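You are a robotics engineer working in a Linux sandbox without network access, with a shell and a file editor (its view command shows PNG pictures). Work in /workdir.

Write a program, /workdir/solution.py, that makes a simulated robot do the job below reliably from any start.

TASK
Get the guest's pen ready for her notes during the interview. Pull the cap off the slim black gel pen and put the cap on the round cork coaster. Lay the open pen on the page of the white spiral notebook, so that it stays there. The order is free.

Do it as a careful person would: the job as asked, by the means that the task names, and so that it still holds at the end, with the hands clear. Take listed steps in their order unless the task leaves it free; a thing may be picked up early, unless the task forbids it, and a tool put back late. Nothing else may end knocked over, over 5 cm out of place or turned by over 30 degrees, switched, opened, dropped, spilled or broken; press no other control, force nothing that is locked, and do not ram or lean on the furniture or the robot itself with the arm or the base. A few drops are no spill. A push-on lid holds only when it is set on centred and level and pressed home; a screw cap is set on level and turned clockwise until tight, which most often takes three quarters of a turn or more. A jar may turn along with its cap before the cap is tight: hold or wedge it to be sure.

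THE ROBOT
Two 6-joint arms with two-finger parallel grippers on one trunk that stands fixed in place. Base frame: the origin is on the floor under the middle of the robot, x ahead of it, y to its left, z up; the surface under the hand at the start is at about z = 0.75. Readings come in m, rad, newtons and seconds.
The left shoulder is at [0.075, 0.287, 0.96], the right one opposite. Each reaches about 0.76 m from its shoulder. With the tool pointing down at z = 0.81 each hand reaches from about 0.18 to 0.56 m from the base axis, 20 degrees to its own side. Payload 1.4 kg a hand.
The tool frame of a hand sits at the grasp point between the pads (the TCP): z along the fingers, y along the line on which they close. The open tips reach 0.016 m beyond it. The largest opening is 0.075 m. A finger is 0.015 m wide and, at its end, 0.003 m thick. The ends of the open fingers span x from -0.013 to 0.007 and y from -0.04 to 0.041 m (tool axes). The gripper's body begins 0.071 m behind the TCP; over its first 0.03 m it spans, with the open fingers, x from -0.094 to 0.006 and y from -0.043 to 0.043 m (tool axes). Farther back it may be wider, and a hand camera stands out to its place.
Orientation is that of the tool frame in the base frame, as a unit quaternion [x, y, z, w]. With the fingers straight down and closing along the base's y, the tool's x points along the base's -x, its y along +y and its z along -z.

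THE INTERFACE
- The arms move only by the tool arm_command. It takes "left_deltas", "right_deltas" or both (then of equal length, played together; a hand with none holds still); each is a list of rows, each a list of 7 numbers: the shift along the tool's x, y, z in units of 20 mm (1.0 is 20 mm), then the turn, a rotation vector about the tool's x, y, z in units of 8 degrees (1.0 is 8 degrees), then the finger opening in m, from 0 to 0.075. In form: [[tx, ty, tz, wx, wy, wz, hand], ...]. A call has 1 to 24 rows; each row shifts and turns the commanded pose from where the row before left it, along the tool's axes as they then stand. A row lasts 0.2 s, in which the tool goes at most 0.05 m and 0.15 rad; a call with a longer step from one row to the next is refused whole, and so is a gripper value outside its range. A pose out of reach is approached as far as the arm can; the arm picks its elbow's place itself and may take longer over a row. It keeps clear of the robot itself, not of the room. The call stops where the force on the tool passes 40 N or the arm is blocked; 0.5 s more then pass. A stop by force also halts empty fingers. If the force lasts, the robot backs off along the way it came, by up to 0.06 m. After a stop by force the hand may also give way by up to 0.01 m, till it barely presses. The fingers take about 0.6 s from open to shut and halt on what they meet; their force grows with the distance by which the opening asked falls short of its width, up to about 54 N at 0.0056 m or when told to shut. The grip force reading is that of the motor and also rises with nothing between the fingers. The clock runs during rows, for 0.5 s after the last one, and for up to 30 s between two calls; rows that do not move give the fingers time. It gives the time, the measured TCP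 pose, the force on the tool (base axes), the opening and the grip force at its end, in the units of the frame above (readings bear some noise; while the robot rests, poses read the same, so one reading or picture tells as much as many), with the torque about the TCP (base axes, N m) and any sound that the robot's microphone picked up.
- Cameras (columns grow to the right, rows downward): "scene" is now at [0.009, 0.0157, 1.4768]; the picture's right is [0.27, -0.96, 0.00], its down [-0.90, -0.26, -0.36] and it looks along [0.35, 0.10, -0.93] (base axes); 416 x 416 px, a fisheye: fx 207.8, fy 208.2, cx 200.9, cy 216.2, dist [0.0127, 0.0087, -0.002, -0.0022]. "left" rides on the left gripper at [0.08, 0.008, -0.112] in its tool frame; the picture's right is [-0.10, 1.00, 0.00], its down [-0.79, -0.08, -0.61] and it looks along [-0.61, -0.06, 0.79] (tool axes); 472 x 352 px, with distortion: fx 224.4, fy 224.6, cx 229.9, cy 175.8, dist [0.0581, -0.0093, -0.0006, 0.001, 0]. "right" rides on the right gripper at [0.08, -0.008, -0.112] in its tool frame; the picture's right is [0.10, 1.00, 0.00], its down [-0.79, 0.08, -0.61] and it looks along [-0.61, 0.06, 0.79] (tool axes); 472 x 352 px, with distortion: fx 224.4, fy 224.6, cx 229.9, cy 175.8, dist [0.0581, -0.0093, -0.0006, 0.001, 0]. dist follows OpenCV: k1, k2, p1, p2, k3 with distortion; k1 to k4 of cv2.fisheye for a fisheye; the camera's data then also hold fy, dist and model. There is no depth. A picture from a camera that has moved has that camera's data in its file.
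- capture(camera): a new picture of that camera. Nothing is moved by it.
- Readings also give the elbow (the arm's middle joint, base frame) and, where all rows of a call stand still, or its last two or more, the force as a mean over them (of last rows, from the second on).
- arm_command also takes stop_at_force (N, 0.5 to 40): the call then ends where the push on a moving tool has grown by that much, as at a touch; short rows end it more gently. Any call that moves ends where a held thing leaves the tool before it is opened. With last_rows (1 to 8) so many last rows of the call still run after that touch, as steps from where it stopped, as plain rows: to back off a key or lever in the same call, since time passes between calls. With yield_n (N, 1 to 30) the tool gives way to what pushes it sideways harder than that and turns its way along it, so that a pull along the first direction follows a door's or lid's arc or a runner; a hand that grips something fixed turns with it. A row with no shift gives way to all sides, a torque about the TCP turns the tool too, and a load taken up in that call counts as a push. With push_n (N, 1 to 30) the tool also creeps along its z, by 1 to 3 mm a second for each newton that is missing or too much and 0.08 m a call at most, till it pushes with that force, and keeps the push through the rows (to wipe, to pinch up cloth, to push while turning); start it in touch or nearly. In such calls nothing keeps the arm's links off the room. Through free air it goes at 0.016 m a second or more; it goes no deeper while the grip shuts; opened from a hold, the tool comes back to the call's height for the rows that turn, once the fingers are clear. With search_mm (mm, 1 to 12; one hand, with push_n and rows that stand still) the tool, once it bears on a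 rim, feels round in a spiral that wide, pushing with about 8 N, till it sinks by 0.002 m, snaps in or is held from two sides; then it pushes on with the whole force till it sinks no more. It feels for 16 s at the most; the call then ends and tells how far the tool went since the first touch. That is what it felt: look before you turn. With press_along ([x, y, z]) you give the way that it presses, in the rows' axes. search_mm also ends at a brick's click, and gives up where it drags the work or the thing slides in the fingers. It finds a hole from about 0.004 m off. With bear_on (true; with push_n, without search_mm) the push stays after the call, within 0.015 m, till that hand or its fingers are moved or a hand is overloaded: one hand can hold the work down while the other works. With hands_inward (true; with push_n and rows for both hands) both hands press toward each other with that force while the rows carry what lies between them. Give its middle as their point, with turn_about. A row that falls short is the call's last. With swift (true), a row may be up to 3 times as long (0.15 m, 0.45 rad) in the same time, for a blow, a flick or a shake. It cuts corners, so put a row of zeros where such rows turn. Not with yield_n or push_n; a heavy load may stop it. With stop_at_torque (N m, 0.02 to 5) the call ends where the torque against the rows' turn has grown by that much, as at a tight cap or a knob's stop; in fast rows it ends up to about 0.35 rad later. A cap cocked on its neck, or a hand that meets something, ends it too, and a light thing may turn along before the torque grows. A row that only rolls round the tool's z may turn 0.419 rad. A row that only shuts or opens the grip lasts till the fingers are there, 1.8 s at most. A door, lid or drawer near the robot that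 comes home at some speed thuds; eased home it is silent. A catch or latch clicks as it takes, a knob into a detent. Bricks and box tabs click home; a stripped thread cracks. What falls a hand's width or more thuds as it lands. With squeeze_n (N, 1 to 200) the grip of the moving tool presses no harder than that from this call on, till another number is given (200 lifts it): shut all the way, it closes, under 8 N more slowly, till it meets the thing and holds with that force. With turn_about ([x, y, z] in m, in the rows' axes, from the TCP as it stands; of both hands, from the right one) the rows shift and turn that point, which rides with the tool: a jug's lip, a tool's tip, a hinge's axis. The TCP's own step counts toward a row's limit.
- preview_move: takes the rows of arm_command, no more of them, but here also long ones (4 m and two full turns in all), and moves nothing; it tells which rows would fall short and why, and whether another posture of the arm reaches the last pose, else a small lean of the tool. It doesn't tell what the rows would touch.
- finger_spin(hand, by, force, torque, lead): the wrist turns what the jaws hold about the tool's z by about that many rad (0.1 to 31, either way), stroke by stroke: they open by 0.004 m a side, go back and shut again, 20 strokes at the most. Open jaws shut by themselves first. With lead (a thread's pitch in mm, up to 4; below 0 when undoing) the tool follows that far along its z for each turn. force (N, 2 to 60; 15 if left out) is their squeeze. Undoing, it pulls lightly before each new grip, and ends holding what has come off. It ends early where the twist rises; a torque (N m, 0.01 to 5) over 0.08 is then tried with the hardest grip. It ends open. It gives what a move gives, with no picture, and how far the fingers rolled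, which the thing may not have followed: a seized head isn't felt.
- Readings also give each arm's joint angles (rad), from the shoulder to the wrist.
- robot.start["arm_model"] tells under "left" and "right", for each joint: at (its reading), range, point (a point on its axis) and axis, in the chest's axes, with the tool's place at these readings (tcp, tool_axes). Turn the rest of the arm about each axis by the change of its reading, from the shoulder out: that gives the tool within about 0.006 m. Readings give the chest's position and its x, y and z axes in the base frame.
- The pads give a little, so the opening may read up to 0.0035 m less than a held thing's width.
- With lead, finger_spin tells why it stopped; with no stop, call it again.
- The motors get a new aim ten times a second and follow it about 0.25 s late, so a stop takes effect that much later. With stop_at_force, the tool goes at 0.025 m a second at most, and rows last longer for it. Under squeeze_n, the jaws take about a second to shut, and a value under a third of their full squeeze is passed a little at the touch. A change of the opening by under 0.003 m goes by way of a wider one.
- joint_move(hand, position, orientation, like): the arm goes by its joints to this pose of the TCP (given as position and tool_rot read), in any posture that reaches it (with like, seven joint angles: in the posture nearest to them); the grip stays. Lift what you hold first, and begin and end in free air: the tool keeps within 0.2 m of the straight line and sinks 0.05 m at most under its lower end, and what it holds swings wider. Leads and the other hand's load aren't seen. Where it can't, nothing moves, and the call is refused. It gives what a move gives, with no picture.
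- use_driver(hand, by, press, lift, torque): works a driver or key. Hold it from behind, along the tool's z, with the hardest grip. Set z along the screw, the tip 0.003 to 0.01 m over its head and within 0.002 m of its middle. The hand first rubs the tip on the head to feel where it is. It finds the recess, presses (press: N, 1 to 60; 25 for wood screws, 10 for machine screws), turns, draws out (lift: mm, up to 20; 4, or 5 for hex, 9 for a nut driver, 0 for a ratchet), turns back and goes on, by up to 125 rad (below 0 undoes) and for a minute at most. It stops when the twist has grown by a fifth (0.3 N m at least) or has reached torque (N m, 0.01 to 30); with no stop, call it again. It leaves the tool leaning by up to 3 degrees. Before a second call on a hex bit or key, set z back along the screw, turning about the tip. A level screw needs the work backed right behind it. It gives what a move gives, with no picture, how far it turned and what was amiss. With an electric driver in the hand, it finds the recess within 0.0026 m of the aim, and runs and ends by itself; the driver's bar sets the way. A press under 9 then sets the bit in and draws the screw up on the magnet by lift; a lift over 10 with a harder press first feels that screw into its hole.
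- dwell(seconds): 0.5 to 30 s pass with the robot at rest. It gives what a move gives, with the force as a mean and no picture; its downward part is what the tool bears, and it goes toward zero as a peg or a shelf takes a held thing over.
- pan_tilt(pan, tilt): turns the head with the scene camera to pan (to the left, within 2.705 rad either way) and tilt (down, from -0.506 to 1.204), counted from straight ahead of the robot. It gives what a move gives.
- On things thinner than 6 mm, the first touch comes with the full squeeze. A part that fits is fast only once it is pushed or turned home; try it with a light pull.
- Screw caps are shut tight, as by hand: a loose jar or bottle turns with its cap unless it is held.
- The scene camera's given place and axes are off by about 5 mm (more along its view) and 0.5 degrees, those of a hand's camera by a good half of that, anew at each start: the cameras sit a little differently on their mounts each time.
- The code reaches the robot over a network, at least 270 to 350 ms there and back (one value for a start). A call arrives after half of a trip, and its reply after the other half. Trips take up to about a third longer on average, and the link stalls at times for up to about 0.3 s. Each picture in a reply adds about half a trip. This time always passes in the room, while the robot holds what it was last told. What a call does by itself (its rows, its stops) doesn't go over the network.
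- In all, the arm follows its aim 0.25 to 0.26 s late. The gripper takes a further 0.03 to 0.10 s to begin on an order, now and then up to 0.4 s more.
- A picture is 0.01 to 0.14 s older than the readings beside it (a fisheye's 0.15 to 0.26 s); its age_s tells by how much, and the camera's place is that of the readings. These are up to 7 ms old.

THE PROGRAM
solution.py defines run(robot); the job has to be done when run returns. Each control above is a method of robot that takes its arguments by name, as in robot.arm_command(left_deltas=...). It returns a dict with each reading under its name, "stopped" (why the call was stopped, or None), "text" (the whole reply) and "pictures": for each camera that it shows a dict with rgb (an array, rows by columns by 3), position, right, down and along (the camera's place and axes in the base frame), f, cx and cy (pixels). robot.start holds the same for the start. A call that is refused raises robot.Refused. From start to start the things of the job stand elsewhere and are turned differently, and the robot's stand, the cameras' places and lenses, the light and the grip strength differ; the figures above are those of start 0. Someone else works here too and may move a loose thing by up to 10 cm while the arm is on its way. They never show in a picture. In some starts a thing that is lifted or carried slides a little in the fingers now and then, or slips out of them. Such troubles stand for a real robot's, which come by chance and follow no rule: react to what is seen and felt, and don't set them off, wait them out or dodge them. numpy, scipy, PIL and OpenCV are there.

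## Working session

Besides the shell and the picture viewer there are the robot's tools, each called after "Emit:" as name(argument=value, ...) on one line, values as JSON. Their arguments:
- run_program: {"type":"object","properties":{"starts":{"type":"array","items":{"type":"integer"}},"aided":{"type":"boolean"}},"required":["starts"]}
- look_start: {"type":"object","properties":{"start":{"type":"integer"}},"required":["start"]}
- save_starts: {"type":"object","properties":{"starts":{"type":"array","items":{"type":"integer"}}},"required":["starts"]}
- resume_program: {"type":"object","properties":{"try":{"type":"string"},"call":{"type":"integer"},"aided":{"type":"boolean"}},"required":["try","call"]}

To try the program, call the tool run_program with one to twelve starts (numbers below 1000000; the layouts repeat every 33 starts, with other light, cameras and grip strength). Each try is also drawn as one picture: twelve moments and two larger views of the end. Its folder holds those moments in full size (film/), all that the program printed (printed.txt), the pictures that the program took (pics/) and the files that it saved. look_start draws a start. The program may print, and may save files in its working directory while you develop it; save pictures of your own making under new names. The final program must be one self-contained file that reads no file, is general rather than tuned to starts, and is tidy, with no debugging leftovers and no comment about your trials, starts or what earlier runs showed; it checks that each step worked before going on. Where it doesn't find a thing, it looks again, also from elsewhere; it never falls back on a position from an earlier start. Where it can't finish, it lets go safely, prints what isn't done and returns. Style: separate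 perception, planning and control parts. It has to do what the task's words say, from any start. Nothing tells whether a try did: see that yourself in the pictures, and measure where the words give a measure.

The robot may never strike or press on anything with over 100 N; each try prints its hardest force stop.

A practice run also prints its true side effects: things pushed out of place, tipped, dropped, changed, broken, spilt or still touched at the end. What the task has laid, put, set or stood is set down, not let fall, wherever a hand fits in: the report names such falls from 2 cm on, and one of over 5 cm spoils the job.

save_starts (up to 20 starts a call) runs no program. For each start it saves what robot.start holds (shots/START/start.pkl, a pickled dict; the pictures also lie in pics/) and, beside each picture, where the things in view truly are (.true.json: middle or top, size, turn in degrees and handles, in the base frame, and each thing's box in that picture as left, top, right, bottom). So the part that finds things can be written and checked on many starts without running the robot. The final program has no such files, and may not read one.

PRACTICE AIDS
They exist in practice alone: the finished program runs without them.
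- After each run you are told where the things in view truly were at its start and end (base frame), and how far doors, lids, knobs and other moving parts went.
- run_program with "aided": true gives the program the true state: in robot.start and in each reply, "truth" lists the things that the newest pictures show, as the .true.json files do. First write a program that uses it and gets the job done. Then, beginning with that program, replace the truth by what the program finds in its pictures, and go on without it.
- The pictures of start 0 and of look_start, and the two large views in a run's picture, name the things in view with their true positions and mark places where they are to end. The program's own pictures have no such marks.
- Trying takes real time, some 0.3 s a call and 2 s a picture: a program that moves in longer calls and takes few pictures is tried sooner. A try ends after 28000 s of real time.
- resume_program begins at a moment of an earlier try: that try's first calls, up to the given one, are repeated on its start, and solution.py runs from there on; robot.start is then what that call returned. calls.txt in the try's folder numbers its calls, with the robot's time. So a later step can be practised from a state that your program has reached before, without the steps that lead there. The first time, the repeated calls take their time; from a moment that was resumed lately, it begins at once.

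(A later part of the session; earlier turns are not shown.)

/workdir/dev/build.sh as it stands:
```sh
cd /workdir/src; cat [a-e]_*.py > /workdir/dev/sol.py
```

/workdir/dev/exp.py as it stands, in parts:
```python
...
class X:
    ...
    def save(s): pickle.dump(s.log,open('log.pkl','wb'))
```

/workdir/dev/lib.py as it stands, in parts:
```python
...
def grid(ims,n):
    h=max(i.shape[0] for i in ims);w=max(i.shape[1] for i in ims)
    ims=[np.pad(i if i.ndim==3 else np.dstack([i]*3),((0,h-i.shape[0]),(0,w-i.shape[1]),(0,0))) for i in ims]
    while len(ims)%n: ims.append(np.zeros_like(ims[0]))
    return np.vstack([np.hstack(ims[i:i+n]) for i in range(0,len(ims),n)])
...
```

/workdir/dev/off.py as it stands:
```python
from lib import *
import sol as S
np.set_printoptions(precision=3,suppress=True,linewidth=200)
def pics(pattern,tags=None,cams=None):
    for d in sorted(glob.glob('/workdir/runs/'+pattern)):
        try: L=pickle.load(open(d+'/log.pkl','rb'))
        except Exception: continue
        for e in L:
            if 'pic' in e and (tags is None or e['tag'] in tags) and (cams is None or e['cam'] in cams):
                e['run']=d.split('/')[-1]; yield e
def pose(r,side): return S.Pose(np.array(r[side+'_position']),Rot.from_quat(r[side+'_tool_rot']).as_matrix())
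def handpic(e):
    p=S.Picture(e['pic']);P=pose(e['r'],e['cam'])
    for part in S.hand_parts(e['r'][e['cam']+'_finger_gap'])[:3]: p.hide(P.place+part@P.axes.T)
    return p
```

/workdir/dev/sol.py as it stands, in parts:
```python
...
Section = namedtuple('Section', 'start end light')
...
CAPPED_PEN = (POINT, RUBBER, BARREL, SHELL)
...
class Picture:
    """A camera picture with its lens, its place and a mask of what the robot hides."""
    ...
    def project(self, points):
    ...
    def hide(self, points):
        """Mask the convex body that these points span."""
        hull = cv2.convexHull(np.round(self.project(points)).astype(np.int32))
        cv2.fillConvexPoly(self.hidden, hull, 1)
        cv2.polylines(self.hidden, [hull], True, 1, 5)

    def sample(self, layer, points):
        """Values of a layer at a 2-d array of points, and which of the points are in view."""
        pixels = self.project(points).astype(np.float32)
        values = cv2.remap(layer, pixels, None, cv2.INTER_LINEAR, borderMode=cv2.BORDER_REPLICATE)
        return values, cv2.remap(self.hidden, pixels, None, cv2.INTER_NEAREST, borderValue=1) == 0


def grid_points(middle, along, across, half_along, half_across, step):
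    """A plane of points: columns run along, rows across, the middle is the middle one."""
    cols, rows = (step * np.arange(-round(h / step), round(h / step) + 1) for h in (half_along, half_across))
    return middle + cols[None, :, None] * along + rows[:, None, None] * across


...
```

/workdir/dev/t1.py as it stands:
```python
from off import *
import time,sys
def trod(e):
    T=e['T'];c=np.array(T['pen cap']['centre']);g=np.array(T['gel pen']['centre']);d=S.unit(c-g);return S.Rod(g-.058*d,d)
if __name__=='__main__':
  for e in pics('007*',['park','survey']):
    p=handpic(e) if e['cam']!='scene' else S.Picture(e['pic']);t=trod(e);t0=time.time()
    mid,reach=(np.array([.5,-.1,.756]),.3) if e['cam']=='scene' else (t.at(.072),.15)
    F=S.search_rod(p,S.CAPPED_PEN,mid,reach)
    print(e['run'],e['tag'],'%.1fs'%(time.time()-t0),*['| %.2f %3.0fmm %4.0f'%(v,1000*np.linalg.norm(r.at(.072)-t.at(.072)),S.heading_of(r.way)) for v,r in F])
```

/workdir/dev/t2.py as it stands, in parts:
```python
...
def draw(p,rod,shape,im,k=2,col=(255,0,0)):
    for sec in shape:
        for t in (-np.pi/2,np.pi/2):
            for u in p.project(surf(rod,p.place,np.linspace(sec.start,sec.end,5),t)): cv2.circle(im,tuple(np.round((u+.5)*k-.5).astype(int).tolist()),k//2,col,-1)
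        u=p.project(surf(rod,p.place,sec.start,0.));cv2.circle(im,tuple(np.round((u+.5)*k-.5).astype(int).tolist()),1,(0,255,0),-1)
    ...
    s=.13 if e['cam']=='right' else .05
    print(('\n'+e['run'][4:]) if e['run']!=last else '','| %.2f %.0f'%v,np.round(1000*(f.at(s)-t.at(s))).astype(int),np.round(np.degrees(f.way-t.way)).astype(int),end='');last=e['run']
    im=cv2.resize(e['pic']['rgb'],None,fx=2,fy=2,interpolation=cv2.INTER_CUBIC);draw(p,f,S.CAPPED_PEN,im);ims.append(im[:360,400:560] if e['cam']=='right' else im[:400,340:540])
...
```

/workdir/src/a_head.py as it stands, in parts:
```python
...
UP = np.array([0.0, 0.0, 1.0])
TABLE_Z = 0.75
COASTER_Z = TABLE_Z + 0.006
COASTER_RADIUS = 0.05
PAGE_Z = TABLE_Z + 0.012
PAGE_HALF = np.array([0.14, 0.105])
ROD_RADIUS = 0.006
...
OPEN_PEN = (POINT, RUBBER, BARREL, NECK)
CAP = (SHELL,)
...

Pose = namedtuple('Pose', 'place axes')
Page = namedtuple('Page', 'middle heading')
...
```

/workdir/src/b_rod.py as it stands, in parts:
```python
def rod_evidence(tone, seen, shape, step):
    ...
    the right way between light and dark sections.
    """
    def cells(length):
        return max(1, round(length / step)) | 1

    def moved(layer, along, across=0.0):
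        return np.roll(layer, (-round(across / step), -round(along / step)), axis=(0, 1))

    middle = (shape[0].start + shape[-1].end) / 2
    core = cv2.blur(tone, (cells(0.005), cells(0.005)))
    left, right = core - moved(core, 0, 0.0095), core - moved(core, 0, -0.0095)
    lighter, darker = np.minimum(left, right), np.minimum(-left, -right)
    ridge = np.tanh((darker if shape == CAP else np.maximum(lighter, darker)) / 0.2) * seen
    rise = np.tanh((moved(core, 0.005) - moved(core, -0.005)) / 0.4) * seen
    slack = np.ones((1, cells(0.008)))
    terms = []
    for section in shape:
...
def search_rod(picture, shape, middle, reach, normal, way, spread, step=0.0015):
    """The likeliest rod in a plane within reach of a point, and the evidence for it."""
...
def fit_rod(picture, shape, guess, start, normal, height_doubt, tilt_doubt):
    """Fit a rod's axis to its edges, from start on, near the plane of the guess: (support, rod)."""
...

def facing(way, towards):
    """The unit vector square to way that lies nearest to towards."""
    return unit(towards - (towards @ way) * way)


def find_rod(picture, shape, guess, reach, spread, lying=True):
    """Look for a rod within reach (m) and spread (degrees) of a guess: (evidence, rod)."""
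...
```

```bash
cd /workdir/src; python3 - <<'E'
s=open('b_rod.py').read()
s=s[:s.index('def facing')]+'''def find_rod(picture, shape, guess, reach, spread, lying=True, doubts=(0.006, 0.06)):
    """The best sighting of a rod within reach (m) and spread (degrees) of a guess.

    The doubts tell how far the rod may be out of the guess's plane, in metres and radians.
    """
    station = middle_of(shape)
    middle = guess.at(station)
    normal = square_to(guess.way, UP if lying else picture.place - middle)
    step = 0.0015 if reach < 0.15 else 0.002
    skin = 0.004 * normal
    slack = max(0.012, 0.06 * (picture.place - middle) @ normal)
    fits = [fit_rod(picture, shape, guess, guess, normal, *doubts)] if shape != CAP and spread < 90 else []
    for height in (0,) if shape == CAP else (-slack, 0, slack):
        _, rod = search_rod(picture, shape, middle + height * normal + skin, reach, normal, guess.way, spread, step)
        start = Rod(rod.origin - skin, rod.way)
        fits.append(fit_rod(picture, shape, Rod(start.origin - height * normal, rod.way), start, normal, *doubts))
    sightings = []
    for support, rod in fits:
        plane = square_to(rod.way, normal)
        evidence, _ = search_rod(picture, shape, rod.at(station) + skin, 0.004, plane, rod.way, 0, step)
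        sightings.append(Sighting(rod, evidence, support))
    return max(sightings, key=lambda sighting: sighting.evidence + sighting.support / 30)


'''
s=s.replace("(shape[0].start + shape[-1].end) / 2","middle_of(shape)")
open('b_rod.py','w').write(s)
s=open('a_head.py').read()
s=s[:s.index("Pose = namedtuple")]+'''Sighting = namedtuple('Sighting', 'rod evidence support')

# Where the fingers hold a rod, in tool axes, and the stations at which they take the pen.
GRIP_POINT = np.array([0.0, 0.0, 0.009])
CAP_GRIP = 0.130
PEN_GRIP = 0.048
CARRY_Z = TABLE_Z + 0.044


def middle_of(shape):
    return (shape[0].start + shape[-1].end) / 2


def ends_of(shape):
    return np.array([shape[0].start, shape[-1].end])


def unit(vectors):
    return vectors / np.linalg.norm(vectors, axis=-1, keepdims=True)


def square_to(way, towards):
    """The unit vector square to way that lies nearest to towards."""
    return unit(towards - (towards @ way) * way)


def heading_of(vector):
    return np.degrees(np.arctan2(vector[1], vector[0]))


def way_of(heading):
    return np.array([np.cos(np.radians(heading)), np.sin(np.radians(heading)), 0.0])


def at_height(point, height):
    return np.array([point[0], point[1], height])


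def corners(xs, ys, zs):
    return np.array(list(itertools.product(xs, ys, zs)))


class Rod(namedtuple('Rod', 'origin way')):
    """The axis of the pen or the cap: station zero and the direction of rising stations."""

    def at(self, station):
        return self.origin + np.multiply.outer(station, self.way)

    def laid(self, station, floor):
        """This rod lying level on a floor, with that station straight below where it is."""
        way = square_to(UP, self.way)
        return Rod(at_height(self.at(station), floor + ROD_RADIUS) - station * way, way)


class Pose(namedtuple('Pose', 'place axes')):
    """A tool frame; the columns of axes are its x, y and z."""

    def shifted(self, shift):
        return Pose(self.place + shift, self.axes)

    def to_base(self, rod):
        return Rod(self.place + self.axes @ rod.origin, self.axes @ rod.way)

    def to_tool(self, rod):
        return Rod((rod.origin - self.place) @ self.axes, rod.way @ self.axes)


class Disc(namedtuple('Disc', 'middle radius')):
    """A round place to lay things on; the middle lies in its top."""

    def margin(self, points):
        return self.radius - np.linalg.norm((points - self.middle)[..., :2], axis=-1)


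class Page(namedtuple('Page', 'middle heading')):
    """The notebook's page; the heading is that of its long side."""

    def margin(self, points):
        sides = np.column_stack([way_of(self.heading), way_of(self.heading + 90)])
        return (PAGE_HALF - np.abs((points - self.middle) @ sides)).min(axis=-1)


def hand_parts(gap):
    """Corner points, in tool axes, of the two fingers, the rail behind them and the camera."""
    fingers = [np.vstack([corners((-0.008, 0.008), side * (gap / 2 + np.array([0, 0.004])), (0.016,)),
                          corners((-0.03, 0.008), side * (gap / 2 + np.array([0, 0.025])), (-0.052, -0.071))])
               for side in (1, -1)]
    rail = corners((-0.094, 0.008), (-0.045, 0.045), (-0.066, -0.1))
    camera = np.array([(x, y, z) for y in (-0.024, 0.024)
                       for x, z in ((0.092, -0.103), (0.11, -0.127), (0.086, -0.145), (0.0, -0.125))])
    return fingers + [rail, camera]


'''
open('a_head.py','w').write(s)
E
cat > b_tab.py <<'E'
def table_view(picture, middle, half, step):
    """The picture laid flat on a level square: points, colours without cast, and what is in view."""
    points = grid_points(middle, way_of(0), way_of(90), half, half, step)
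    logs = np.log(picture.rgb + 8.0)
    usable = (picture.rgb.min(axis=2) > 20) & (picture.rgb.max(axis=2) < 250)
    cast = np.median((logs - logs.mean(axis=2, keepdims=True))[usable], axis=0) if usable.any() else 0
    colours, seen = picture.sample(cv2.GaussianBlur(logs - cast, (0, 0), 0.6), points)
    return points, colours, seen


def best_overlap(matches, seen, inside, surround):
    """Where an outline covers the most matching cells and the fewest others: (share, cell)."""
    good, bad = (matches & seen).astype(np.float32), (~matches & seen).astype(np.float32)
    inside, surround = inside.astype(np.float32), surround.astype(np.float32)
    score = (cv2.filter2D(good, -1, inside - surround, borderType=cv2.BORDER_CONSTANT)
             - cv2.filter2D(bad, -1, inside, borderType=cv2.BORDER_CONSTANT)) / inside.sum()
    cell = np.unravel_index(cv2.GaussianBlur(score, (0, 0), 2).argmax(), score.shape)
    return score[cell], cell


def cork_cells(colours):
    red, green, blue = np.moveaxis(cv2.blur(colours, (3, 3)), -1, 0)
    warmth = red - blue
    return (warmth > 0.25) & (red - green > 0.15 * warmth) & (red - green < 0.7 * warmth)


def find_coaster(picture, near, reach):
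    """The cork-coloured disc within reach of a point, or None."""
    step = 0.002
    points, colours, seen = table_view(picture, at_height(near, COASTER_Z), reach + COASTER_RADIUS, step)
    margin = Disc(np.zeros(3), COASTER_RADIUS).margin(grid_points(0, way_of(0), way_of(90), 0.07, 0.07, step))
    share, cell = best_overlap(cork_cells(colours), seen, margin > 0, (margin < 0) & (margin > -0.02))
    return Disc(points[cell], COASTER_RADIUS) if share > 0.25 else None


def find_page(picture, near, reach):
    """The white rectangle of the notebook's size within reach of a point, or None."""
    step = 0.004
    points, colours, seen = table_view(picture, at_height(near, PAGE_Z), reach + PAGE_HALF[0], step)
    if not seen.any():
        return None
    whiteness = np.exp(colours.min(axis=2))
    dark, bright = np.percentile(whiteness[seen], (30, 98))
    white = whiteness > dark + 0.65 * (bright - dark)
    cells = grid_points(0, way_of(0), way_of(90), 0.21, 0.21, step)
    fits = []
    for heading in range(-90, 90, 3):
        margin = Page(np.zeros(3), heading).margin(cells)
        fits.append((*best_overlap(white, seen, margin > 0, (margin < 0) & (margin > -0.025)), heading))
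    share, cell, heading = max(fits)
    return Page(points[cell], heading) if share > 0.35 else None


def bears_something(picture, place):
    """Whether something dark lies on the coaster or the page, well inside its rim."""
    points, colours, seen = table_view(picture, place.middle, 0.18, 0.002)
    tone = cv2.blur(colours[..., 0], (3, 3))[seen & (place.margin(points) > 0.014)]
    return tone.size > 0 and tone.min() < np.median(tone) - 0.35


E
cat > c_plan.py <<'E'
# ======================================================================================
# Planning
# ======================================================================================

class Arm:
    """The kinematics of one arm, for many postures at once."""

    ELBOW = 2

    def __init__(self, start, side):
        model = start['arm_model'][side]
        chest, axes = np.array(start['chest position']), np.array(start['chest axes'])
        self.used = [i for i, axis in enumerate(model['axis']) if any(axis)]
        self.rest = np.array(model['at'])[self.used]
        self.limits = np.array(model['range'])[self.used].T
        self.pivots = np.array(model['point'])[self.used] @ axes + chest
        self.spins = unit(np.array(model['axis'])[self.used] @ axes)
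        self.tool = Pose(np.array(model['tcp']) @ axes + chest, (np.array(model['tool_axes']) @ axes).T)
        self.foot = at_height(self.pivots[0], 0.0)
        self.inward = -np.sign(self.foot[1])

    def forward(self, joints):
        """Tool places, tool axes, joint pivots and joint axes for rows of joint angles."""
        turn, shift = np.tile(np.eye(3), (len(joints), 1, 1)), np.zeros(3)
        pivots, spins = [], []
        for pivot, spin, angles in zip(self.pivots, self.spins, (joints - self.rest).T):
            pivots.append(turn @ pivot + shift)
            spins.append(turn @ spin)
            turn = turn @ Rotation.from_rotvec(np.outer(angles, spin)).as_matrix()
            shift = pivots[-1] - turn @ pivot
        return turn @ self.tool.place + shift, turn @ self.tool.axes, np.stack(pivots, 1), np.stack(spins, 1)

    def inverse(self, places, axes, start):
        """Joint angles for tool poses, by damped least squares from a start, and which are met."""
        joints = np.tile(start, (len(places), 1))
        for _ in range(25):
            now_places, now_axes, pivots, spins = self.forward(joints)
            turns = Rotation.from_matrix(axes @ now_axes.transpose(0, 2, 1)).as_rotvec()
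            error = np.hstack([places - now_places, 0.2 * turns])
            met = np.linalg.norm(error, axis=1) < 1e-4
            if met.all():
                break
            rates = np.concatenate([np.cross(spins, now_places[:, None] - pivots), 0.2 * spins], axis=2)
            step = (rates @ np.linalg.solve(rates.transpose(0, 2, 1) @ rates + 1e-4 * np.eye(6), error[..., None]))
            step = step[..., 0] / np.maximum(1, np.abs(step).max(axis=1) / 0.4)
            joints = np.clip(joints + step, *self.limits)
        return joints, met

    def reaches(self, places, axes, bend=0.68):
        """Which poses the arm takes clear of its joint stops and with the elbow bent enough to be steady."""
        joints, met = self.inverse(np.asarray(places), np.asarray(axes), self.rest)
        free = np.minimum(joints - self.limits[0], self.limits[1] - joints).min(axis=1)
        return met & (free > 0.08) & (joints[:, self.ELBOW] > bend)

    def bodies(self, joints, gap):
        """Convex sets of points that cover the arm and its hand."""
        place, axes, pivots, _ = (value[0] for value in self.forward(joints[None]))
        bones = np.vstack([pivots[1:], place - 0.1 * axes[:, 2]])
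        ball = 0.055 * unit(np.delete(corners(*[(-1, 0, 1)] * 3), 13, axis=0))
        links = [point + ball for a, b in zip(bones, bones[1:]) for point in np.linspace(a, b, 8)]
        return links + [place + part @ axes.T for part in hand_parts(gap)]


def hand_axes(way, pitch, roll=0.0, twist=0.0):
    """Tool axes with the jaws astride a direction; pitch points the fingers along it, roll leans them about it."""
    top = square_to(way, UP)
    lean = Rotation.from_euler('XYZ', [roll, -pitch, twist], degrees=True).as_matrix()
    return np.column_stack([way, np.cross(top, way), top]) @ lean @ np.diag([-1.0, 1.0, -1.0])


def pose_with(point, axes, in_tool=GRIP_POINT):
    """The tool pose that has a point at given tool coordinates."""
    return Pose(point - axes @ in_tool, axes)


def first_reachable(arm, poses, headroom=0.0):
    """The index of the first pose that the arm reaches, also by the headroom higher up, or None."""
    for begin in range(0, len(poses), 150):
        places, axes = (np.array(column) for column in zip(*poses[begin:begin + 150]))
        good = arm.reaches(places, axes)
        if headroom and good.any():
            good &= arm.reaches(places + headroom * UP, axes)
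        if good.any():
            return begin + int(good.argmax())
    return None


def plan_high(arm, bearing, radius):
    """A pose above everything on the table, at a bearing from straight ahead towards the other arm."""
    way = way_of(arm.inward * bearing)
    poses = [Pose(arm.foot + radius * way + 1.03 * UP, hand_axes(way, pitch)) for pitch in range(4, 40, 2)]
    return poses[first_reachable(arm, poses) or 0]


def plan_view(arm, point, way):
    """A pose from which the hand's camera sees all of a pen round a point, or None."""
    outward = heading_of(point - arm.foot)
    turn = (heading_of(way) - outward + 180) % 360 - 180
    turn -= 180 * np.sign(turn) * (abs(turn) > 100)
    options = sorted((pitch + 0.4 * abs(turn) * share + 1000 * back, pitch, share, back)
                     for pitch in range(8, 46, 4) for share in (0, 0.33, 0.67, 1) for back in (0, 0.03, 0.06, 0.1))
    poses = []
    for _, pitch, share, back in options:
        facing = way_of(outward + turn * (1 - share))
        poses.append(pose_with(point - back * facing, hand_axes(facing, pitch), np.array([0.0, 0.0, 0.125])))
    index = first_reachable(arm, poses)
    return None if index is None else poses[index]


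def plan_pick(arm, rod, station, either_way):
    """The pose that takes a lying rod at a station, or None."""
    way = square_to(UP, rod.way)
    outward = square_to(UP, rod.at(station) - arm.foot)
    options = sorted((abs(pitch - 18) + 2 * abs(roll) + 1.5 * abs(skew) - 15 * sense * way @ outward,
                      sense, pitch, roll, skew)
                     for sense in ((1, -1) if either_way else (1,)) for pitch in range(-12, 47, 3)
                     for roll in (0, 10, -10) for skew in (0, 12, -12))
    poses = [pose_with(rod.at(station), hand_axes(way_of(heading_of(sense * way) + skew), pitch, roll))
             for _, sense, pitch, roll, skew in options]
    index = first_reachable(arm, poses, headroom=0.03)
    return None if index is None else poses[index]


def plan_lay(arm, load, shape, place, heading):
    """The pose that lays a held rod, given in tool axes, well inside a place: (cost, pose) or None.

    The hand keeps near the heading and the rod level, as far as the arm's reach allows.
    """
    floor = place.middle[2]
    spots = grid_points(place.middle, way_of(0), way_of(90), 0.13, 0.13, 0.01).reshape(-1, 3)
    spots = spots[place.margin(spots) > 0.018]
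    *fingers, rail, camera = hand_parts(0.02)
    fingers, body = np.vstack(fingers), np.vstack([rail, camera])
    middle = load.at(middle_of(shape))
    outward = heading_of(place.middle - arm.foot)
    room = place.margin(place.middle)
    options = []
    for facing, pitch, twist in itertools.product({heading, *(outward + np.arange(-80, 81, 20))}, range(-12, 61, 4),
                                                  (0, 40, -40) if shape == CAP else (0,)):
        axes = hand_axes(way_of(facing), pitch, twist=twist)
        ends = (load.at(ends_of(shape)) - middle) @ axes.T
        rise = max(ROD_RADIUS - ends[:, 2].min(), -((fingers - middle) @ axes[2]).min())
        if rise > 0.021 or rise + ((body - middle) @ axes[2]).min() < 0.022:
            continue
        margin = place.margin(spots[:, None] + ends).min(axis=1)
        places = spots + rise * UP - axes @ middle
        costs = (2 * np.linalg.norm(spots - place.middle, axis=1) / room + 3 * np.exp(-margin / 0.012)
                 + 80 * rise + 2 * abs(load.way @ axes[2]) + abs(facing - heading) / 100 + abs(twist) / 15)
        wrists = np.linalg.norm(places - 0.17 * axes[:, 2] - arm.pivots[0], axis=1)
        keep = (margin > 0.004) & (wrists < 0.6)
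        options += [(cost, Pose(point, axes)) for cost, point in zip(costs[keep], places[keep])]
    options.sort(key=lambda option: option[0])
    index = first_reachable(arm, [pose for _, pose in options], headroom=0.025)
    return None if index is None else options[index]


def barrel_pose(pen, pitch):
    """The left hand's pose round the rubber grip of a pen that the right hand holds up."""
    return pose_with(pen.at(PEN_GRIP), hand_axes(pen.way, pitch, -45), np.array([0.0, 0.0, 0.006]))


def barrel_view(pen, distance):
    """The left hand's pose for a nearly square look at a pen that the right hand holds up."""
    return pose_with(pen.at(0.06), hand_axes(pen.way, 8, -45), np.array([0.018, 0.0, distance]))


def plan_barrel_pitch(left, page):
    """The angle between the left hand and the pen that later lets it lay the pen level on the page."""
    pen = Rod(np.zeros(3), way_of(0))
    options = [(np.inf, 32)]
    for pitch in (20, 28, 36):
        load = barrel_pose(pen, pitch).to_tool(pen)
        plan = plan_lay(left, load, OPEN_PEN, page, heading_of(page.middle - left.foot))
        if plan:
            options.append((plan[0] + pitch / 25, pitch))
    return min(options)[1]


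def plan_meeting(left, right, load, lay, barrel_pitch):
    """The right hand's pose that holds the pen up for the left, over where it lay if it can, or None."""
    pitch = np.degrees(np.arcsin(load.way[2]))
    options = sorted((np.hypot(dx, dy) + abs(heading - heading_of(lay.way)) / 600, dx, dy, heading)
                     for dx in np.arange(-0.2, 0.11, 0.02) for dy in np.arange(-0.1, 0.21, 0.02)
                     for heading in (-30, -20, -10, 0))
    for _, dx, dy, heading in options:
        way = way_of(heading)
        cap = at_height(lay.at(PEN_GRIP) + (dx, dy, 0), CARRY_Z) + (CAP_GRIP - PEN_GRIP) * way
        hold = pose_with(cap, hand_axes(way, pitch, 45), load.at(CAP_GRIP))
        pen = hold.to_base(load)
        if (left.reaches(*zip(barrel_pose(pen, barrel_pitch), barrel_view(pen, 0.06)), bend=0.9).all()
                and right.reaches(*zip(hold, hold.shifted(0.05 * way)), bend=0.8).all()):
            return hold
    return None


E
cd ../dev; sh build.sh; cat > t3.py <<'E'
from t1 import *
def scenepic(pic,r,st):
    p=S.Picture(pic)
    for side in ('left','right'):
        a=S.Arm(st,side)
        for b in a.bodies(np.array(r[side+'_joint angles'])[a.used],r[side+'_finger_gap']): p.hide(b)
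    return p
if __name__=='__main__':
  st=start(0);ims=[]
  for e in pics('007*',['park','tonb','end','toco']):
    T=e['T'];c=np.array(T['coaster']['centre']);n=np.array(T['spiral notebook']['centre'])
    if e['cam']=='right':
        d=S.find_coaster(handpic(e),c,.12);print('   hand',None if d is None else np.round(1000*(d.middle-c))[:2],end='');continue
    if e['cam']!='scene':continue
    p=scenepic(e['pic'],e['r'],st);t0=time.time()
    d=S.find_coaster(p,np.array([.55,-.1,0]),.45);g=S.find_page(p,np.array([.55,-.0,0]),.35)
    print('\n'+e['run'][4:] if e['tag']=='park' else '|',e['tag'],None if d is None else (np.round(1000*(d.middle-c))[:2].astype(int).tolist(),int(S.bears_something(p,d))),None if g is None else (np.round(1000*(g.middle-n))[:2].astype(int).tolist(),g.heading,int(S.bears_something(p,g))),end='')
    if e['tag']!='park' and len(ims)<8: im=p.rgb.copy();im[...,0]+=60*p.hidden;im[...,1]-=30*p.hidden;ims.append(im[90:330])
  save(grid(ims,4),'/workdir/m.png');print(time.time()-t0)
E
python3 t3.py
```

```text
start1 park ([-9, 0], 0) ([-3, -13], -45, 0)
start10 park ([9, 9], 0) ([11, -5], -45, 0)
start11 park ([1, 9], 0) ([5, -1], -45, 0)   hand [-10.  -2.]| toco ([1, 15], 0) None| tonb ([0, 15], 1) ([-3, -13], -48, 0)| end ([0, 15], 1) ([5, -1], -45, 1)
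start14 park ([-5, 8], 0) ([-5, -5], -45, 0)   hand [4. 2.]| toco ([-9, 16], 1) ([-9, -13], -39, 0)| tonb ([0, 16], 1) ([-13, -13], -42, 0)| end ([0, 16], 1) ([-5, -5], -45, 1)
start2 park ([-1, 1], 0) ([3, -5], -45, 0)   hand [-12.   0.]| toco ([-5, 11], 0) ([3, -13], -45, 0)| tonb None ([-5, -17], -45, 0)| end None ([3, -5], -45, 1)
start21 park ([-2, 0], 0) ([-3, -13], -45, 0)
start26 park ([3, 5], 0) ([3, -9], -45, 0)
start28 park ([7, 3], 0) ([9, -5], -45, 0)   hand [-4. -4.]| toco ([5, 9], 0) ([9, -13], -45, 1)| tonb None ([5, -17], -45, 0)| end None ([9, -5], -45, 1)
start29 park ([9, 6], 0) ([9, -5], -45, 0)
start3 park ([8, -14], 0) ([11, -23], -45, 0)   hand [ 0. -2.]| toco None None| tonb None ([7, -35], -48, 0)| end None ([11, -23], -45, 1)
start4 park ([7, 5], 0) ([13, -1], -45, 0)   hand [-8. -6.]| toco ([1, 13], 0) None| tonb ([6, 13], 1) ([9, -17], -45, 0)| end ([6, 13], 1) ([13, -1], -45, 1)
start6 park ([-4, -3], 0) ([-3, -13], -45, 0)   hand [-6. -2.]| toco ([-8, 3], 0) None| tonb ([-4, -3], 1) ([-7, -25], -42, 0)| end ([-4, -3], 1) ([-3, -17], -45, 1)1.0700693130493164
```

View /workdir/m.png

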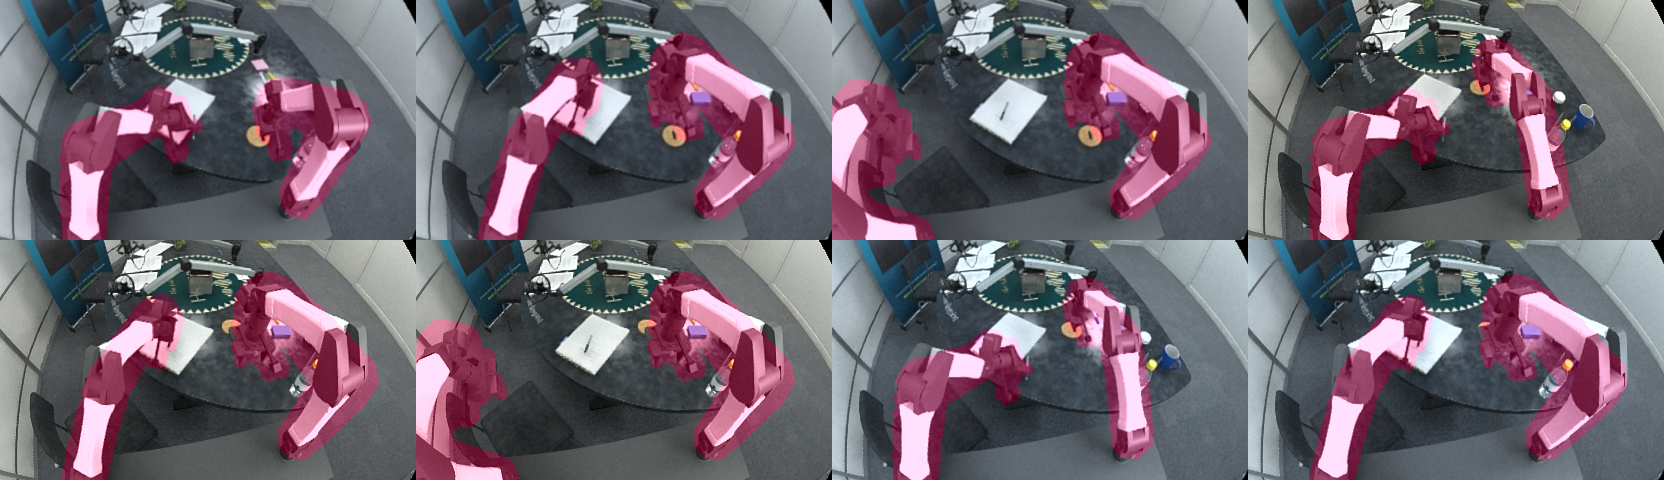

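```bash
cd /workdir/src; cat > d_ctl.py <<'E'
# ======================================================================================
# Control
# ======================================================================================

class Setback(Exception):
    """A step did not work; it may when it is tried again."""


class Stuck(Exception):
    """A part of the job cannot be done."""


def between(start, end, shares):
    """Places and axes at these shares of the straight way from one pose to another."""
    turn = Rotation.from_matrix(start.axes.T @ end.axes).as_rotvec()
    return (start.place + np.outer(shares, end.place - start.place),
            start.axes @ Rotation.from_rotvec(np.outer(shares, turn)).as_matrix())


class Body:
    """The robot, its newest readings and its two hands."""

    def __init__(self, robot):
        self.robot = robot
        self.reading = robot.start
        self.heard_pop = False
        self.left, self.right = Hand(self, 'left'), Hand(self, 'right')

    def call(self, control, **arguments):
        self.reading = getattr(self.robot, control)(**arguments)
        self.heard_pop |= any('heard' in line and 'pop' in line for line in self.reading['text'].splitlines())
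        return self.reading['stopped']

    def capture(self, camera):
        return Picture(self.robot.capture(camera=camera)['pictures'][camera])

    def look(self):
        picture = self.capture('scene')
        for hand in (self.left, self.right):
            for points in hand.arm.bodies(hand.joints, hand.gap):
                picture.hide(points)
        return picture


class Hand:
    """One arm with its gripper and camera. load is the rod that it holds, in tool axes."""

    FRICTION = np.array([0.0035, 0.012, 0.009, 0.005, 0.006, 0.006])
    EMPTY_GAP = 0.005

    def __init__(self, body, side):
        self.body, self.side = body, side
        self.arm = Arm(body.reading, side)
        self.aim = self.pose
        self.opening = min(self.gap, 0.075)
        self.sag = np.zeros(6)
        self.load = None

    @property
    def pose(self):
        reading = self.body.reading
        return Pose(np.array(reading[self.side + '_position']),
                    Rotation.from_quat(reading[self.side + '_tool_rot']).as_matrix())

    @property
    def joints(self):
        return np.array(self.body.reading[self.side + '_joint angles'])[self.arm.used]

    @property
    def gap(self):
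        return self.body.reading[self.side + '_finger_gap']

    def look(self):
        picture, pose = self.body.capture(self.side), self.pose
        for part in hand_parts(self.gap)[:3]:
            picture.hide(pose.place + part @ pose.axes.T)
        return picture

    def play(self, aim, shares):
        """Take the commanded pose to a new aim, one row for each share of the way."""
        places, axes = between(self.aim, aim, np.r_[0, shares])
        shifts = np.einsum('ni,nij->nj', np.diff(places, axis=0), axes[:-1])
        turns = Rotation.from_matrix(axes[:-1].transpose(0, 2, 1) @ axes[1:]).as_rotvec(degrees=True)
        rows = np.column_stack([shifts / 0.02, turns / 8, np.full(len(shifts), self.opening)])
        stopped = self.body.call('arm_command', **{self.side + '_deltas': rows.tolist()})
        self.aim = self.pose if stopped else aim
        if self.load is not None and self.gap < self.EMPTY_GAP:
            raise Setback(f'the {self.side} hand lost its hold')
        if stopped:
            raise Setback(f'the {self.side} arm was stopped: {stopped}')

    def move(self, target):
        """Ease straight to a pose, aiming past it by what the joints' friction and sag hold back."""
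        path, _ = self.arm.inverse(*between(self.pose, target, np.linspace(0, 1, 6)), self.joints)
        sense = np.zeros(6)
        for step in np.diff(path, axis=0):
            sense = np.clip(sense + step / 0.0015, -1, 1)
        places, axes, _, _ = self.arm.forward(path[-1:] + self.sag + self.FRICTION * sense)
        aim = Pose(places[0], axes[0])
        length = max(np.linalg.norm(aim.place - self.aim.place),
                     0.3 * Rotation.from_matrix(self.aim.axes.T @ aim.axes).magnitude())
        if length > 0.5:
            self.move(Pose(*(value[0] for value in between(self.pose, target, [0.5]))))
            return self.move(target)
        rows = int(np.clip(np.ceil(max(length / 0.019, np.sqrt(length / 0.001))), 3, 23))
        self.play(aim, np.r_[(1 - np.cos(np.linspace(0, np.pi, rows + 1)[1:])) / 2, 1])
        reached, _ = self.arm.inverse(self.pose.place[None], self.pose.axes[None], self.joints)
        self.sag += 0.25 * np.clip(path[-1] - reached[0], -0.01, 0.01) * (np.abs(sense) > 0.99)

    def touch_down(self, height):
        """Sink in short steps till the hand stops following, which is expected at about this height."""
        lead = self.pose.place[2] - self.aim.place[2]
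        while self.pose.place[2] > height - 0.02:
            self.play(self.aim.shifted(-0.003 * UP), [1, 1])
            lag = self.pose.place[2] - self.aim.place[2] - lead
            if lag > (0.004 if self.pose.place[2] < height + 0.008 else 0.012):
                return
        raise Setback(f'the {self.side} hand met nothing where the surface should be')

    def open_to(self, opening, rows=3):
        self.opening = opening
        self.play(self.aim, np.ones(rows))

    def grip(self, rod):
        """Shut on a rod that is known to be there, and check that something as thin is held."""
        self.open_to(0.0, rows=4)
        if not self.EMPTY_GAP < self.gap < 0.018:
            self.open_to(0.035)
            raise Setback(f'the {self.side} hand missed its grip')
        self.load = self.pose.to_tool(rod)

    def release(self):
        """Let go gently: the barely open fingers keep the rod from rolling off before they part."""
        self.load = None
        self.open_to(self.gap + 0.005, rows=6)
        self.open_to(0.03, rows=4)

    def back_off(self):
        """Draw back along the fingers, if the hand is down among the things."""
        pose = self.pose
        if self.load is None and self.opening < 0.03:
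            self.open_to(0.03)
        if pose.place[2] < CARRY_Z + 0.05:
            self.move(pose.shifted(0.015 * UP - 0.055 * pose.axes[:, 2]))

    def bearing(self, point):
        return self.arm.inward * heading_of(point - self.arm.foot)

    def go_high(self, bearing, radius=0.3):
        """Rise clear of everything, then swing to a bearing."""
        self.back_off()
        place = self.pose.place
        if place[2] < 1.01:
            radius_now = np.linalg.norm((place - self.arm.foot)[:2])
            self.move(plan_high(self.arm, self.bearing(place), min(radius_now, 0.4)))
        self.move(plan_high(self.arm, bearing, radius))

    def park(self):
        """Get out of the other hand's way and of the scene camera's view."""
        if self.bearing(self.pose.place) > -35 or self.pose.place[2] < 1.01:
            self.go_high(-40)

    def travel(self, target):
        """Go to a pose over the table, by way of a high one unless it is near."""
        if np.linalg.norm(target.place - self.pose.place) > 0.25:
            self.go_high(self.bearing(target.place), 0.34)
        self.move(target)


E
cat > e_job.py <<'E'
# ======================================================================================
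# The job
# ======================================================================================

class Job:
    """The steps of the job, each checked and tried again after a setback."""

    TRIES = 7
    SURE, LIKELY = 0.68, 0.5

    def __init__(self, robot):
        self.body = Body(robot)
        self.left, self.right = self.body.left, self.body.right
        self.capped = True
        self.places = {OPEN_PEN: None, CAP: None}
        self.last_seen = {}
        self.bench = None
        self.done = set()

    # ----- looking -----

    def survey(self):
        """With both arms aside, find the page and the coaster; the head turns if one is not in view."""
        self.right.park()
        self.left.park()
        for pan, tilt in ((-0.2, 1.0), (0.3, 0.85), (-0.7, 0.85), (0.0, 1.2)):
            self.body.call('pan_tilt', pan=pan, tilt=tilt)
            self.body.call('dwell', seconds=1.0)
            picture, middle = self.body.look(), 0.55 * way_of(np.degrees(pan) / 2)
            page, coaster = find_page(picture, middle, 0.38), find_coaster(picture, middle, 0.5)
            if page and coaster:
                self.places = {OPEN_PEN: page, CAP: coaster}
                return picture
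        raise Stuck('the notebook or the coaster is not to be seen')

    def floor_at(self, point):
        return max([TABLE_Z] + [place.middle[2] for place in self.places.values() if place.margin(point) > 0])

    def inspect(self, hand, shape, guess):
        """Look closely round a guess, and once more squarely if what shows is off to a side."""
        station = middle_of(shape)
        for _ in range(3):
            guess = guess.laid(station, self.floor_at(guess.at(station)))
            view = plan_view(hand.arm, guess.at(station), guess.way)
            if view is None:
                return None
            hand.back_off()
            hand.opening = 0.075
            hand.travel(view)
            sighting = find_rod(hand.look(), shape, guess, 0.12, 180)
            centred = np.linalg.norm(sighting.rod.at(station) - guess.at(station)) < 0.04
            if sighting.evidence < self.LIKELY or centred:
                return sighting.rod if sighting.evidence > self.SURE else None
            guess = sighting.rod
        return None

    def search(self, hands, shape):
        """Find a lying rod: round where it last was, then from high up all over the table."""
        for hand, other in (hands, hands[::-1]):
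            if hand.load is not None:
                continue
            if other.load is None:
                other.park()
            last = self.last_seen.get(shape)
            for shift in [0 * UP] + [0.09 * way_of(angle) for angle in (180, 90, 0, -90)] if last else ():
                rod = self.inspect(hand, shape, Rod(last.origin + shift, last.way))
                if rod:
                    return rod
            for bearing, radius in ((20, 0.33), (20, 0.22), (20, 0.42), (55, 0.3), (-15, 0.3)):
                hand.opening = 0.075
                hand.go_high(bearing, radius)
                way = way_of(hand.arm.inward * bearing)
                ahead = Rod(hand.arm.foot + (radius + 0.17 - middle_of(shape)) * way, way).laid(0, TABLE_Z)
                sighting = find_rod(hand.look(), shape, ahead, 0.2, 180, doubts=(0.02, 0.06))
                rod = self.inspect(hand, shape, sighting.rod) if sighting.evidence > self.LIKELY else None
                if rod:
                    return rod
        raise Stuck('the cap is not to be found' if shape == CAP else 'the pen is not to be found')

    def follow(self, hand, shape, rod):
        """See a lying rod again from close by."""
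        sighting = find_rod(hand.look(), shape, rod, 0.02, 12, doubts=(0.004, 0.04))
        if sighting.evidence < 0.35 or (shape != CAP and sighting.support < 10):
            raise Setback('it no longer lies where it was seen')
        return sighting.rod

    def place_now(self, hand, place):
        """Where the coaster or the page is seen while the hand is over it."""
        if isinstance(place, Page):
            return find_page(self.body.look(), place.middle, 0.16)
        if place is self.bench:
            return place
        return find_coaster(hand.look(), place.middle, 0.13) or find_coaster(self.body.look(), place.middle, 0.15)

    # ----- handling -----

    def pick(self, hand, shape, rod, station, either_way):
        """Close in on a lying rod by eye, grip it with the fingertips on the surface and lift it."""
        self.last_seen[shape] = rod
        hand.opening = 0.042
        for height in (0.05, 0.028, 0.012):
            grasp = plan_pick(hand.arm, rod, station, either_way)
            if grasp is None:
                raise Setback('it lies out of reach')
            hand.move(grasp.shifted(height * UP - max(0, height - 0.028) * square_to(UP, -grasp.axes[:, 0])))
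            rod = self.follow(hand, shape, rod)
        hand.touch_down(grasp.place[2] + 0.003)
        rod = self.follow(hand, shape, rod)
        off = hand.pose.to_tool(rod).at(station) - GRIP_POINT
        if abs(off[1]) > 0.012 or abs(off @ hand.pose.to_tool(rod).way) > 0.008:
            raise Setback('the fingers came down beside the grip')
        hand.grip(rod)
        way = square_to(np.array([0.0, 1.0, 0.0]), hand.load.way)
        hand.load = Rod(GRIP_POINT + (off @ way - station) * way, way)
        hand.move(Pose(at_height(hand.pose.place, CARRY_Z + 0.006), hand.pose.axes))

    def lay(self, hand, shape, place):
        """Carry the held rod over a place, looking where that is now, and set it down on it."""
        heading = heading_of(-hand.pose.axes[:, 0] if hand.load.way[0] > 0 else hand.pose.to_base(hand.load).way)
        for _ in range(5):
            plan = plan_lay(hand.arm, hand.load, shape, place, heading)
            if plan is None:
                return False
            target = plan[1]
            hand.move(target.shifted(0.025 * UP))
            now = self.place_now(hand, place)
            if now and np.linalg.norm(now.middle - place.middle) < 0.3 * place.margin(place.middle):
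                hand.move(target.shifted(0.01 * UP))
                hand.touch_down(target.place[2])
                hand.move(hand.pose.shifted(0.0015 * UP))
                self.last_seen[shape] = hand.pose.to_base(hand.load)
                hand.release()
                hand.back_off()
                return True
            if now is None:
                hand.move(Pose(at_height(self.bench.middle, CARRY_Z + 0.006), target.axes))
                now = self.place_now(hand, place)
            if now is None:
                raise Setback('the place to lay it on is not to be seen')
            place = self.places[shape] = now
        raise Setback('the place to lay it on keeps moving')

    def bring_near(self, hands, shape, rod):
        """Take a rod by its middle with whichever hand can, and lay it where both hands reach it."""
        for hand, other in (hands, hands[::-1]):
            if hand.load is None and plan_pick(hand.arm, rod, middle_of(shape), True):
                if other.load is None:
                    other.park()
                rod = self.inspect(hand, shape, rod)
                if rod is None:
                    raise Setback('it no longer lies where it was seen')
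                self.pick(hand, shape, rod, middle_of(shape), True)
                self.lay(hand, shape, self.bench)
                return
        raise Stuck('it lies out of reach')

    def take_barrel(self, pitch):
        """Guide the left hand by its camera round the pen that the right hand holds up, and grip."""
        left = self.left
        pen = self.right.pose.to_base(self.right.load)
        left.opening = 0.05
        for distance, reach, doubts in ((0.09, 0.045, (0.02, 0.15)), (0.055, 0.02, (0.006, 0.05))):
            left.travel(barrel_view(pen, distance))
            sighting = find_rod(left.look(), CAPPED_PEN, pen, reach, 20, lying=False, doubts=doubts)
            if sighting.evidence < 0.35 or sighting.support < 14:
                raise Setback('the left hand does not see the held pen')
            pen = sighting.rod
        for back in (0.035, 0.018):
            grasp = barrel_pose(pen, pitch)
            left.move(grasp.shifted(-back * grasp.axes[:, 2]))
            sighting = find_rod(left.look(), CAPPED_PEN, pen, 0.012, 8, lying=False, doubts=(0.002, 0.015))
            if sighting.support > 14 and np.linalg.norm(sighting.rod.at(PEN_GRIP) - pen.at(PEN_GRIP)) < 0.012:
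                pen = sighting.rod
        left.move(barrel_pose(pen, pitch))
        left.look()
        left.grip(pen)
        left.load = barrel_pose(pen, pitch).to_tool(pen)

    # ----- steps -----

    def uncap(self):
        """Lift the pen by its cap, take its barrel with the other hand and pull the two apart."""
        left, right = self.left, self.right
        if not self.capped:
            return
        if left.load is not None:
            right.park()
            self.lay(left, CAPPED_PEN, self.bench)
        left.park()
        while right.load is None:
            rod = self.search((right, left), CAPPED_PEN)
            self.bench = self.bench or Disc(at_height(rod.at(0.05), TABLE_Z), 0.12)
            if plan_pick(right.arm, rod, CAP_GRIP, False):
                self.pick(right, CAPPED_PEN, rod, CAP_GRIP, False)
            else:
                self.bring_near((right, left), CAPPED_PEN, rod)
                raise Setback('the pen had to be moved first')
        pitch = plan_barrel_pitch(left.arm, self.places[OPEN_PEN])
        meeting = plan_meeting(left.arm, right.arm, right.load, self.last_seen[CAPPED_PEN], pitch)
        if meeting is None:
            raise Stuck('the hands cannot meet at the pen')
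        right.move(meeting)
        self.take_barrel(pitch)
        right.move(right.pose.shifted(0.05 * right.pose.to_base(right.load).way))
        if not self.body.heard_pop and left.gap < left.EMPTY_GAP:
            raise Setback('the pen was pulled out of the left hand')
        self.capped = False

    def deliver(self, hands, shape):
        """Get the open pen or the cap onto its place and see it lie there."""
        hand = hands[0]
        for _ in range(3):
            if hand.load is not None and not self.lay(hand, shape, self.places[shape]):
                raise Stuck('its place is out of reach')
            rod = self.last_seen[shape] = self.search(hands, shape)
            if self.places[shape].margin(rod.at(middle_of(shape))) > 0.012:
                hand.park()
                return
            station = CAP_GRIP if shape == CAP else PEN_GRIP
            if plan_pick(hand.arm, rod, station, True):
                self.pick(hand, shape, rod, station, True)
            else:
                self.bring_near(hands[::-1], shape, rod)
        raise Setback('it does not stay in its place')

    def take_stock(self):
        """After a setback, note whether the cap is off and where a lost load went."""
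        self.capped = self.capped and not self.body.heard_pop
        for hand, part in ((self.left, OPEN_PEN), (self.right, CAP)):
            if hand.load is not None and hand.gap < hand.EMPTY_GAP:
                self.last_seen[CAPPED_PEN if self.capped else part] = hand.pose.to_base(hand.load)
                hand.load = None

    def persist(self, step, *arguments):
        for _ in range(self.TRIES):
            self.take_stock()
            try:
                return step(*arguments)
            except Setback as setback:
                print(f'Trying again: {setback}.')
        raise Stuck('too many tries failed')

    def do(self):
        self.persist(self.survey)
        self.persist(self.uncap)
        for _ in range(2):
            for hands, shape in (((self.left, self.right), OPEN_PEN), ((self.right, self.left), CAP)):
                if shape not in self.done:
                    self.persist(self.deliver, hands, shape)
            picture = self.persist(self.survey)
            self.done = {shape for shape, place in self.places.items() if bears_something(picture, place)}
            if len(self.done) == 2:
                return
        raise Stuck('the last look does not show them in their places')


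def run(robot):
    job = Job(robot)
    try:
        job.do()
        print('Done: the cap is on the coaster and the open pen lies on the page.')
    except Stuck as reason:
        print(f'Not done: {reason}.')
E
cd ../dev; sh build.sh; cat > harness.py <<'E'
import sys,pickle,traceback,inspect,time,os,json
sys.path.insert(0,'/workdir/dev')
import numpy as np, importlib
import sol as S
importlib.reload(S)
def tag():
    f=sys._getframe();n=[]
    while f:
        if f.f_code.co_filename.endswith('sol.py') and f.f_code.co_name not in ('run','do','persist','call','play','capture','look'): n.append(f.f_code.co_name)
        f=f.f_back
    return '/'.join(n[::-1])
class Rec:
    def __init__(s,robot,fault=None):
        s.robot=robot;s.start=s.r=robot.start;s.log=[];s.T={};s.Refused=robot.Refused;s.upd(s.start);s.n=0;s.fault=fault
    def upd(s,r):
        for t in r.get('truth') or []: s.T[t['name']]=t
    def __getattr__(s,name):
        def f(**kw):
            t=tag()
            if s.fault: kw=s.fault(s,name,kw,t) or kw
            r=getattr(s.robot,name)(**kw);s.upd(r);s.n+=1
            if name=='capture': s.log.append(dict(cam=kw['camera'],pic=r['pictures'][kw['camera']],T=dict(s.T),r=s.r,tag=t,n=s.n,found=[]))
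            elif 'time' in r: s.r=r;s.log.append(dict(r=r,tag=t,T=dict(s.T),n=s.n,kw=kw))
            return r
        return f
def plain(v):
    if hasattr(v,'_asdict'): return {k:plain(x) for k,x in v._asdict().items()}
    if isinstance(v,(tuple,list)): return [plain(x) for x in v]
    return v
def go(robot,fault=None,main=None):
    x=Rec(robot,fault)
    for name in ('find_rod','find_coaster','find_page','bears_something'):
        def w(*a,_f=getattr(S,name),_n=name,**k):
            v=_f(*a,**k);[e for e in x.log if 'pic' in e][-1]['found'].append((_n,plain(a[1:]),k,plain(v)));return v
        setattr(S,name,w)
    mv=S.Hand.move
    def move(h,t,*a,**k):
        mv(h,t,*a,**k);x.log[-1]['target']=(h.side,t.place,t.axes,h.sag.copy())
    S.Hand.move=move
    t0=time.process_time()
    try: (main or S.run)(x)
    finally:
        pickle.dump(x.log,open('log.pkl','wb'));print('calls',x.n,'t',round(x.r['time']),'cpu',round(time.process_time()-t0))
E
cat > ../solution.py <<'E'
import sys; sys.path.insert(0,'/workdir/dev')
import harness
def run(robot): harness.go(robot)
E
cp ../solution.py plain.py
cat > show.py <<'E'
from t2 import *
SH=lambda l:tuple(S.Section(**d) for d in l)
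def annot(e):
    im=e['pic']['rgb'].copy();p=S.Picture(e['pic']);txt=''
    for n,a,k,v in e.get('found',[]):
        if n=='find_rod': draw(p,S.Rod(**v['rod']),SH(a[0]),im,1);txt+=' %.2f %.0f'%(v['evidence'],v['support'])
        elif n=='bears_something' or v is None: txt+=' '+str(v)
        elif n=='find_coaster': cv2.polylines(im,[np.round(p.project(v['middle']+.05*np.array([S.way_of(t) for t in range(0,360,15)]))).astype(np.int32)],True,(0,255,0))
        elif n=='find_page': cv2.polylines(im,[np.round(p.project(np.array([v['middle']+i*.14*S.way_of(v['heading'])+j*.105*S.way_of(v['heading']+90) for i,j in((1,1),(1,-1),(-1,-1),(-1,1))]))).astype(np.int32)],True,(255,0,0))
    im=cv2.resize(im[120:240,140:300],None,fx=2,fy=2,interpolation=cv2.INTER_CUBIC) if e['cam']=='scene' else im[:240,70:390].copy()
    cv2.putText(im,f"{e['n']} {e['cam'][0]} {e['tag'].split('/')[-1]}{txt}",(3,234),0,.5,(255,255,0),1);return im
if __name__=='__main__':
    a,b=map(int,sys.argv[2].split(':')) if len(sys.argv)>2 else (0,9999)
    P=[e for e in pics(sys.argv[1]) if a<=e['n']<=b and (len(sys.argv)<4 or e['tag'].endswith(tuple(sys.argv[3].split(','))))]
    save(grid([annot(e) for e in P[:30]],6),'/workdir/m.png');print(len(P))
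E
```

```text
(no output)
```

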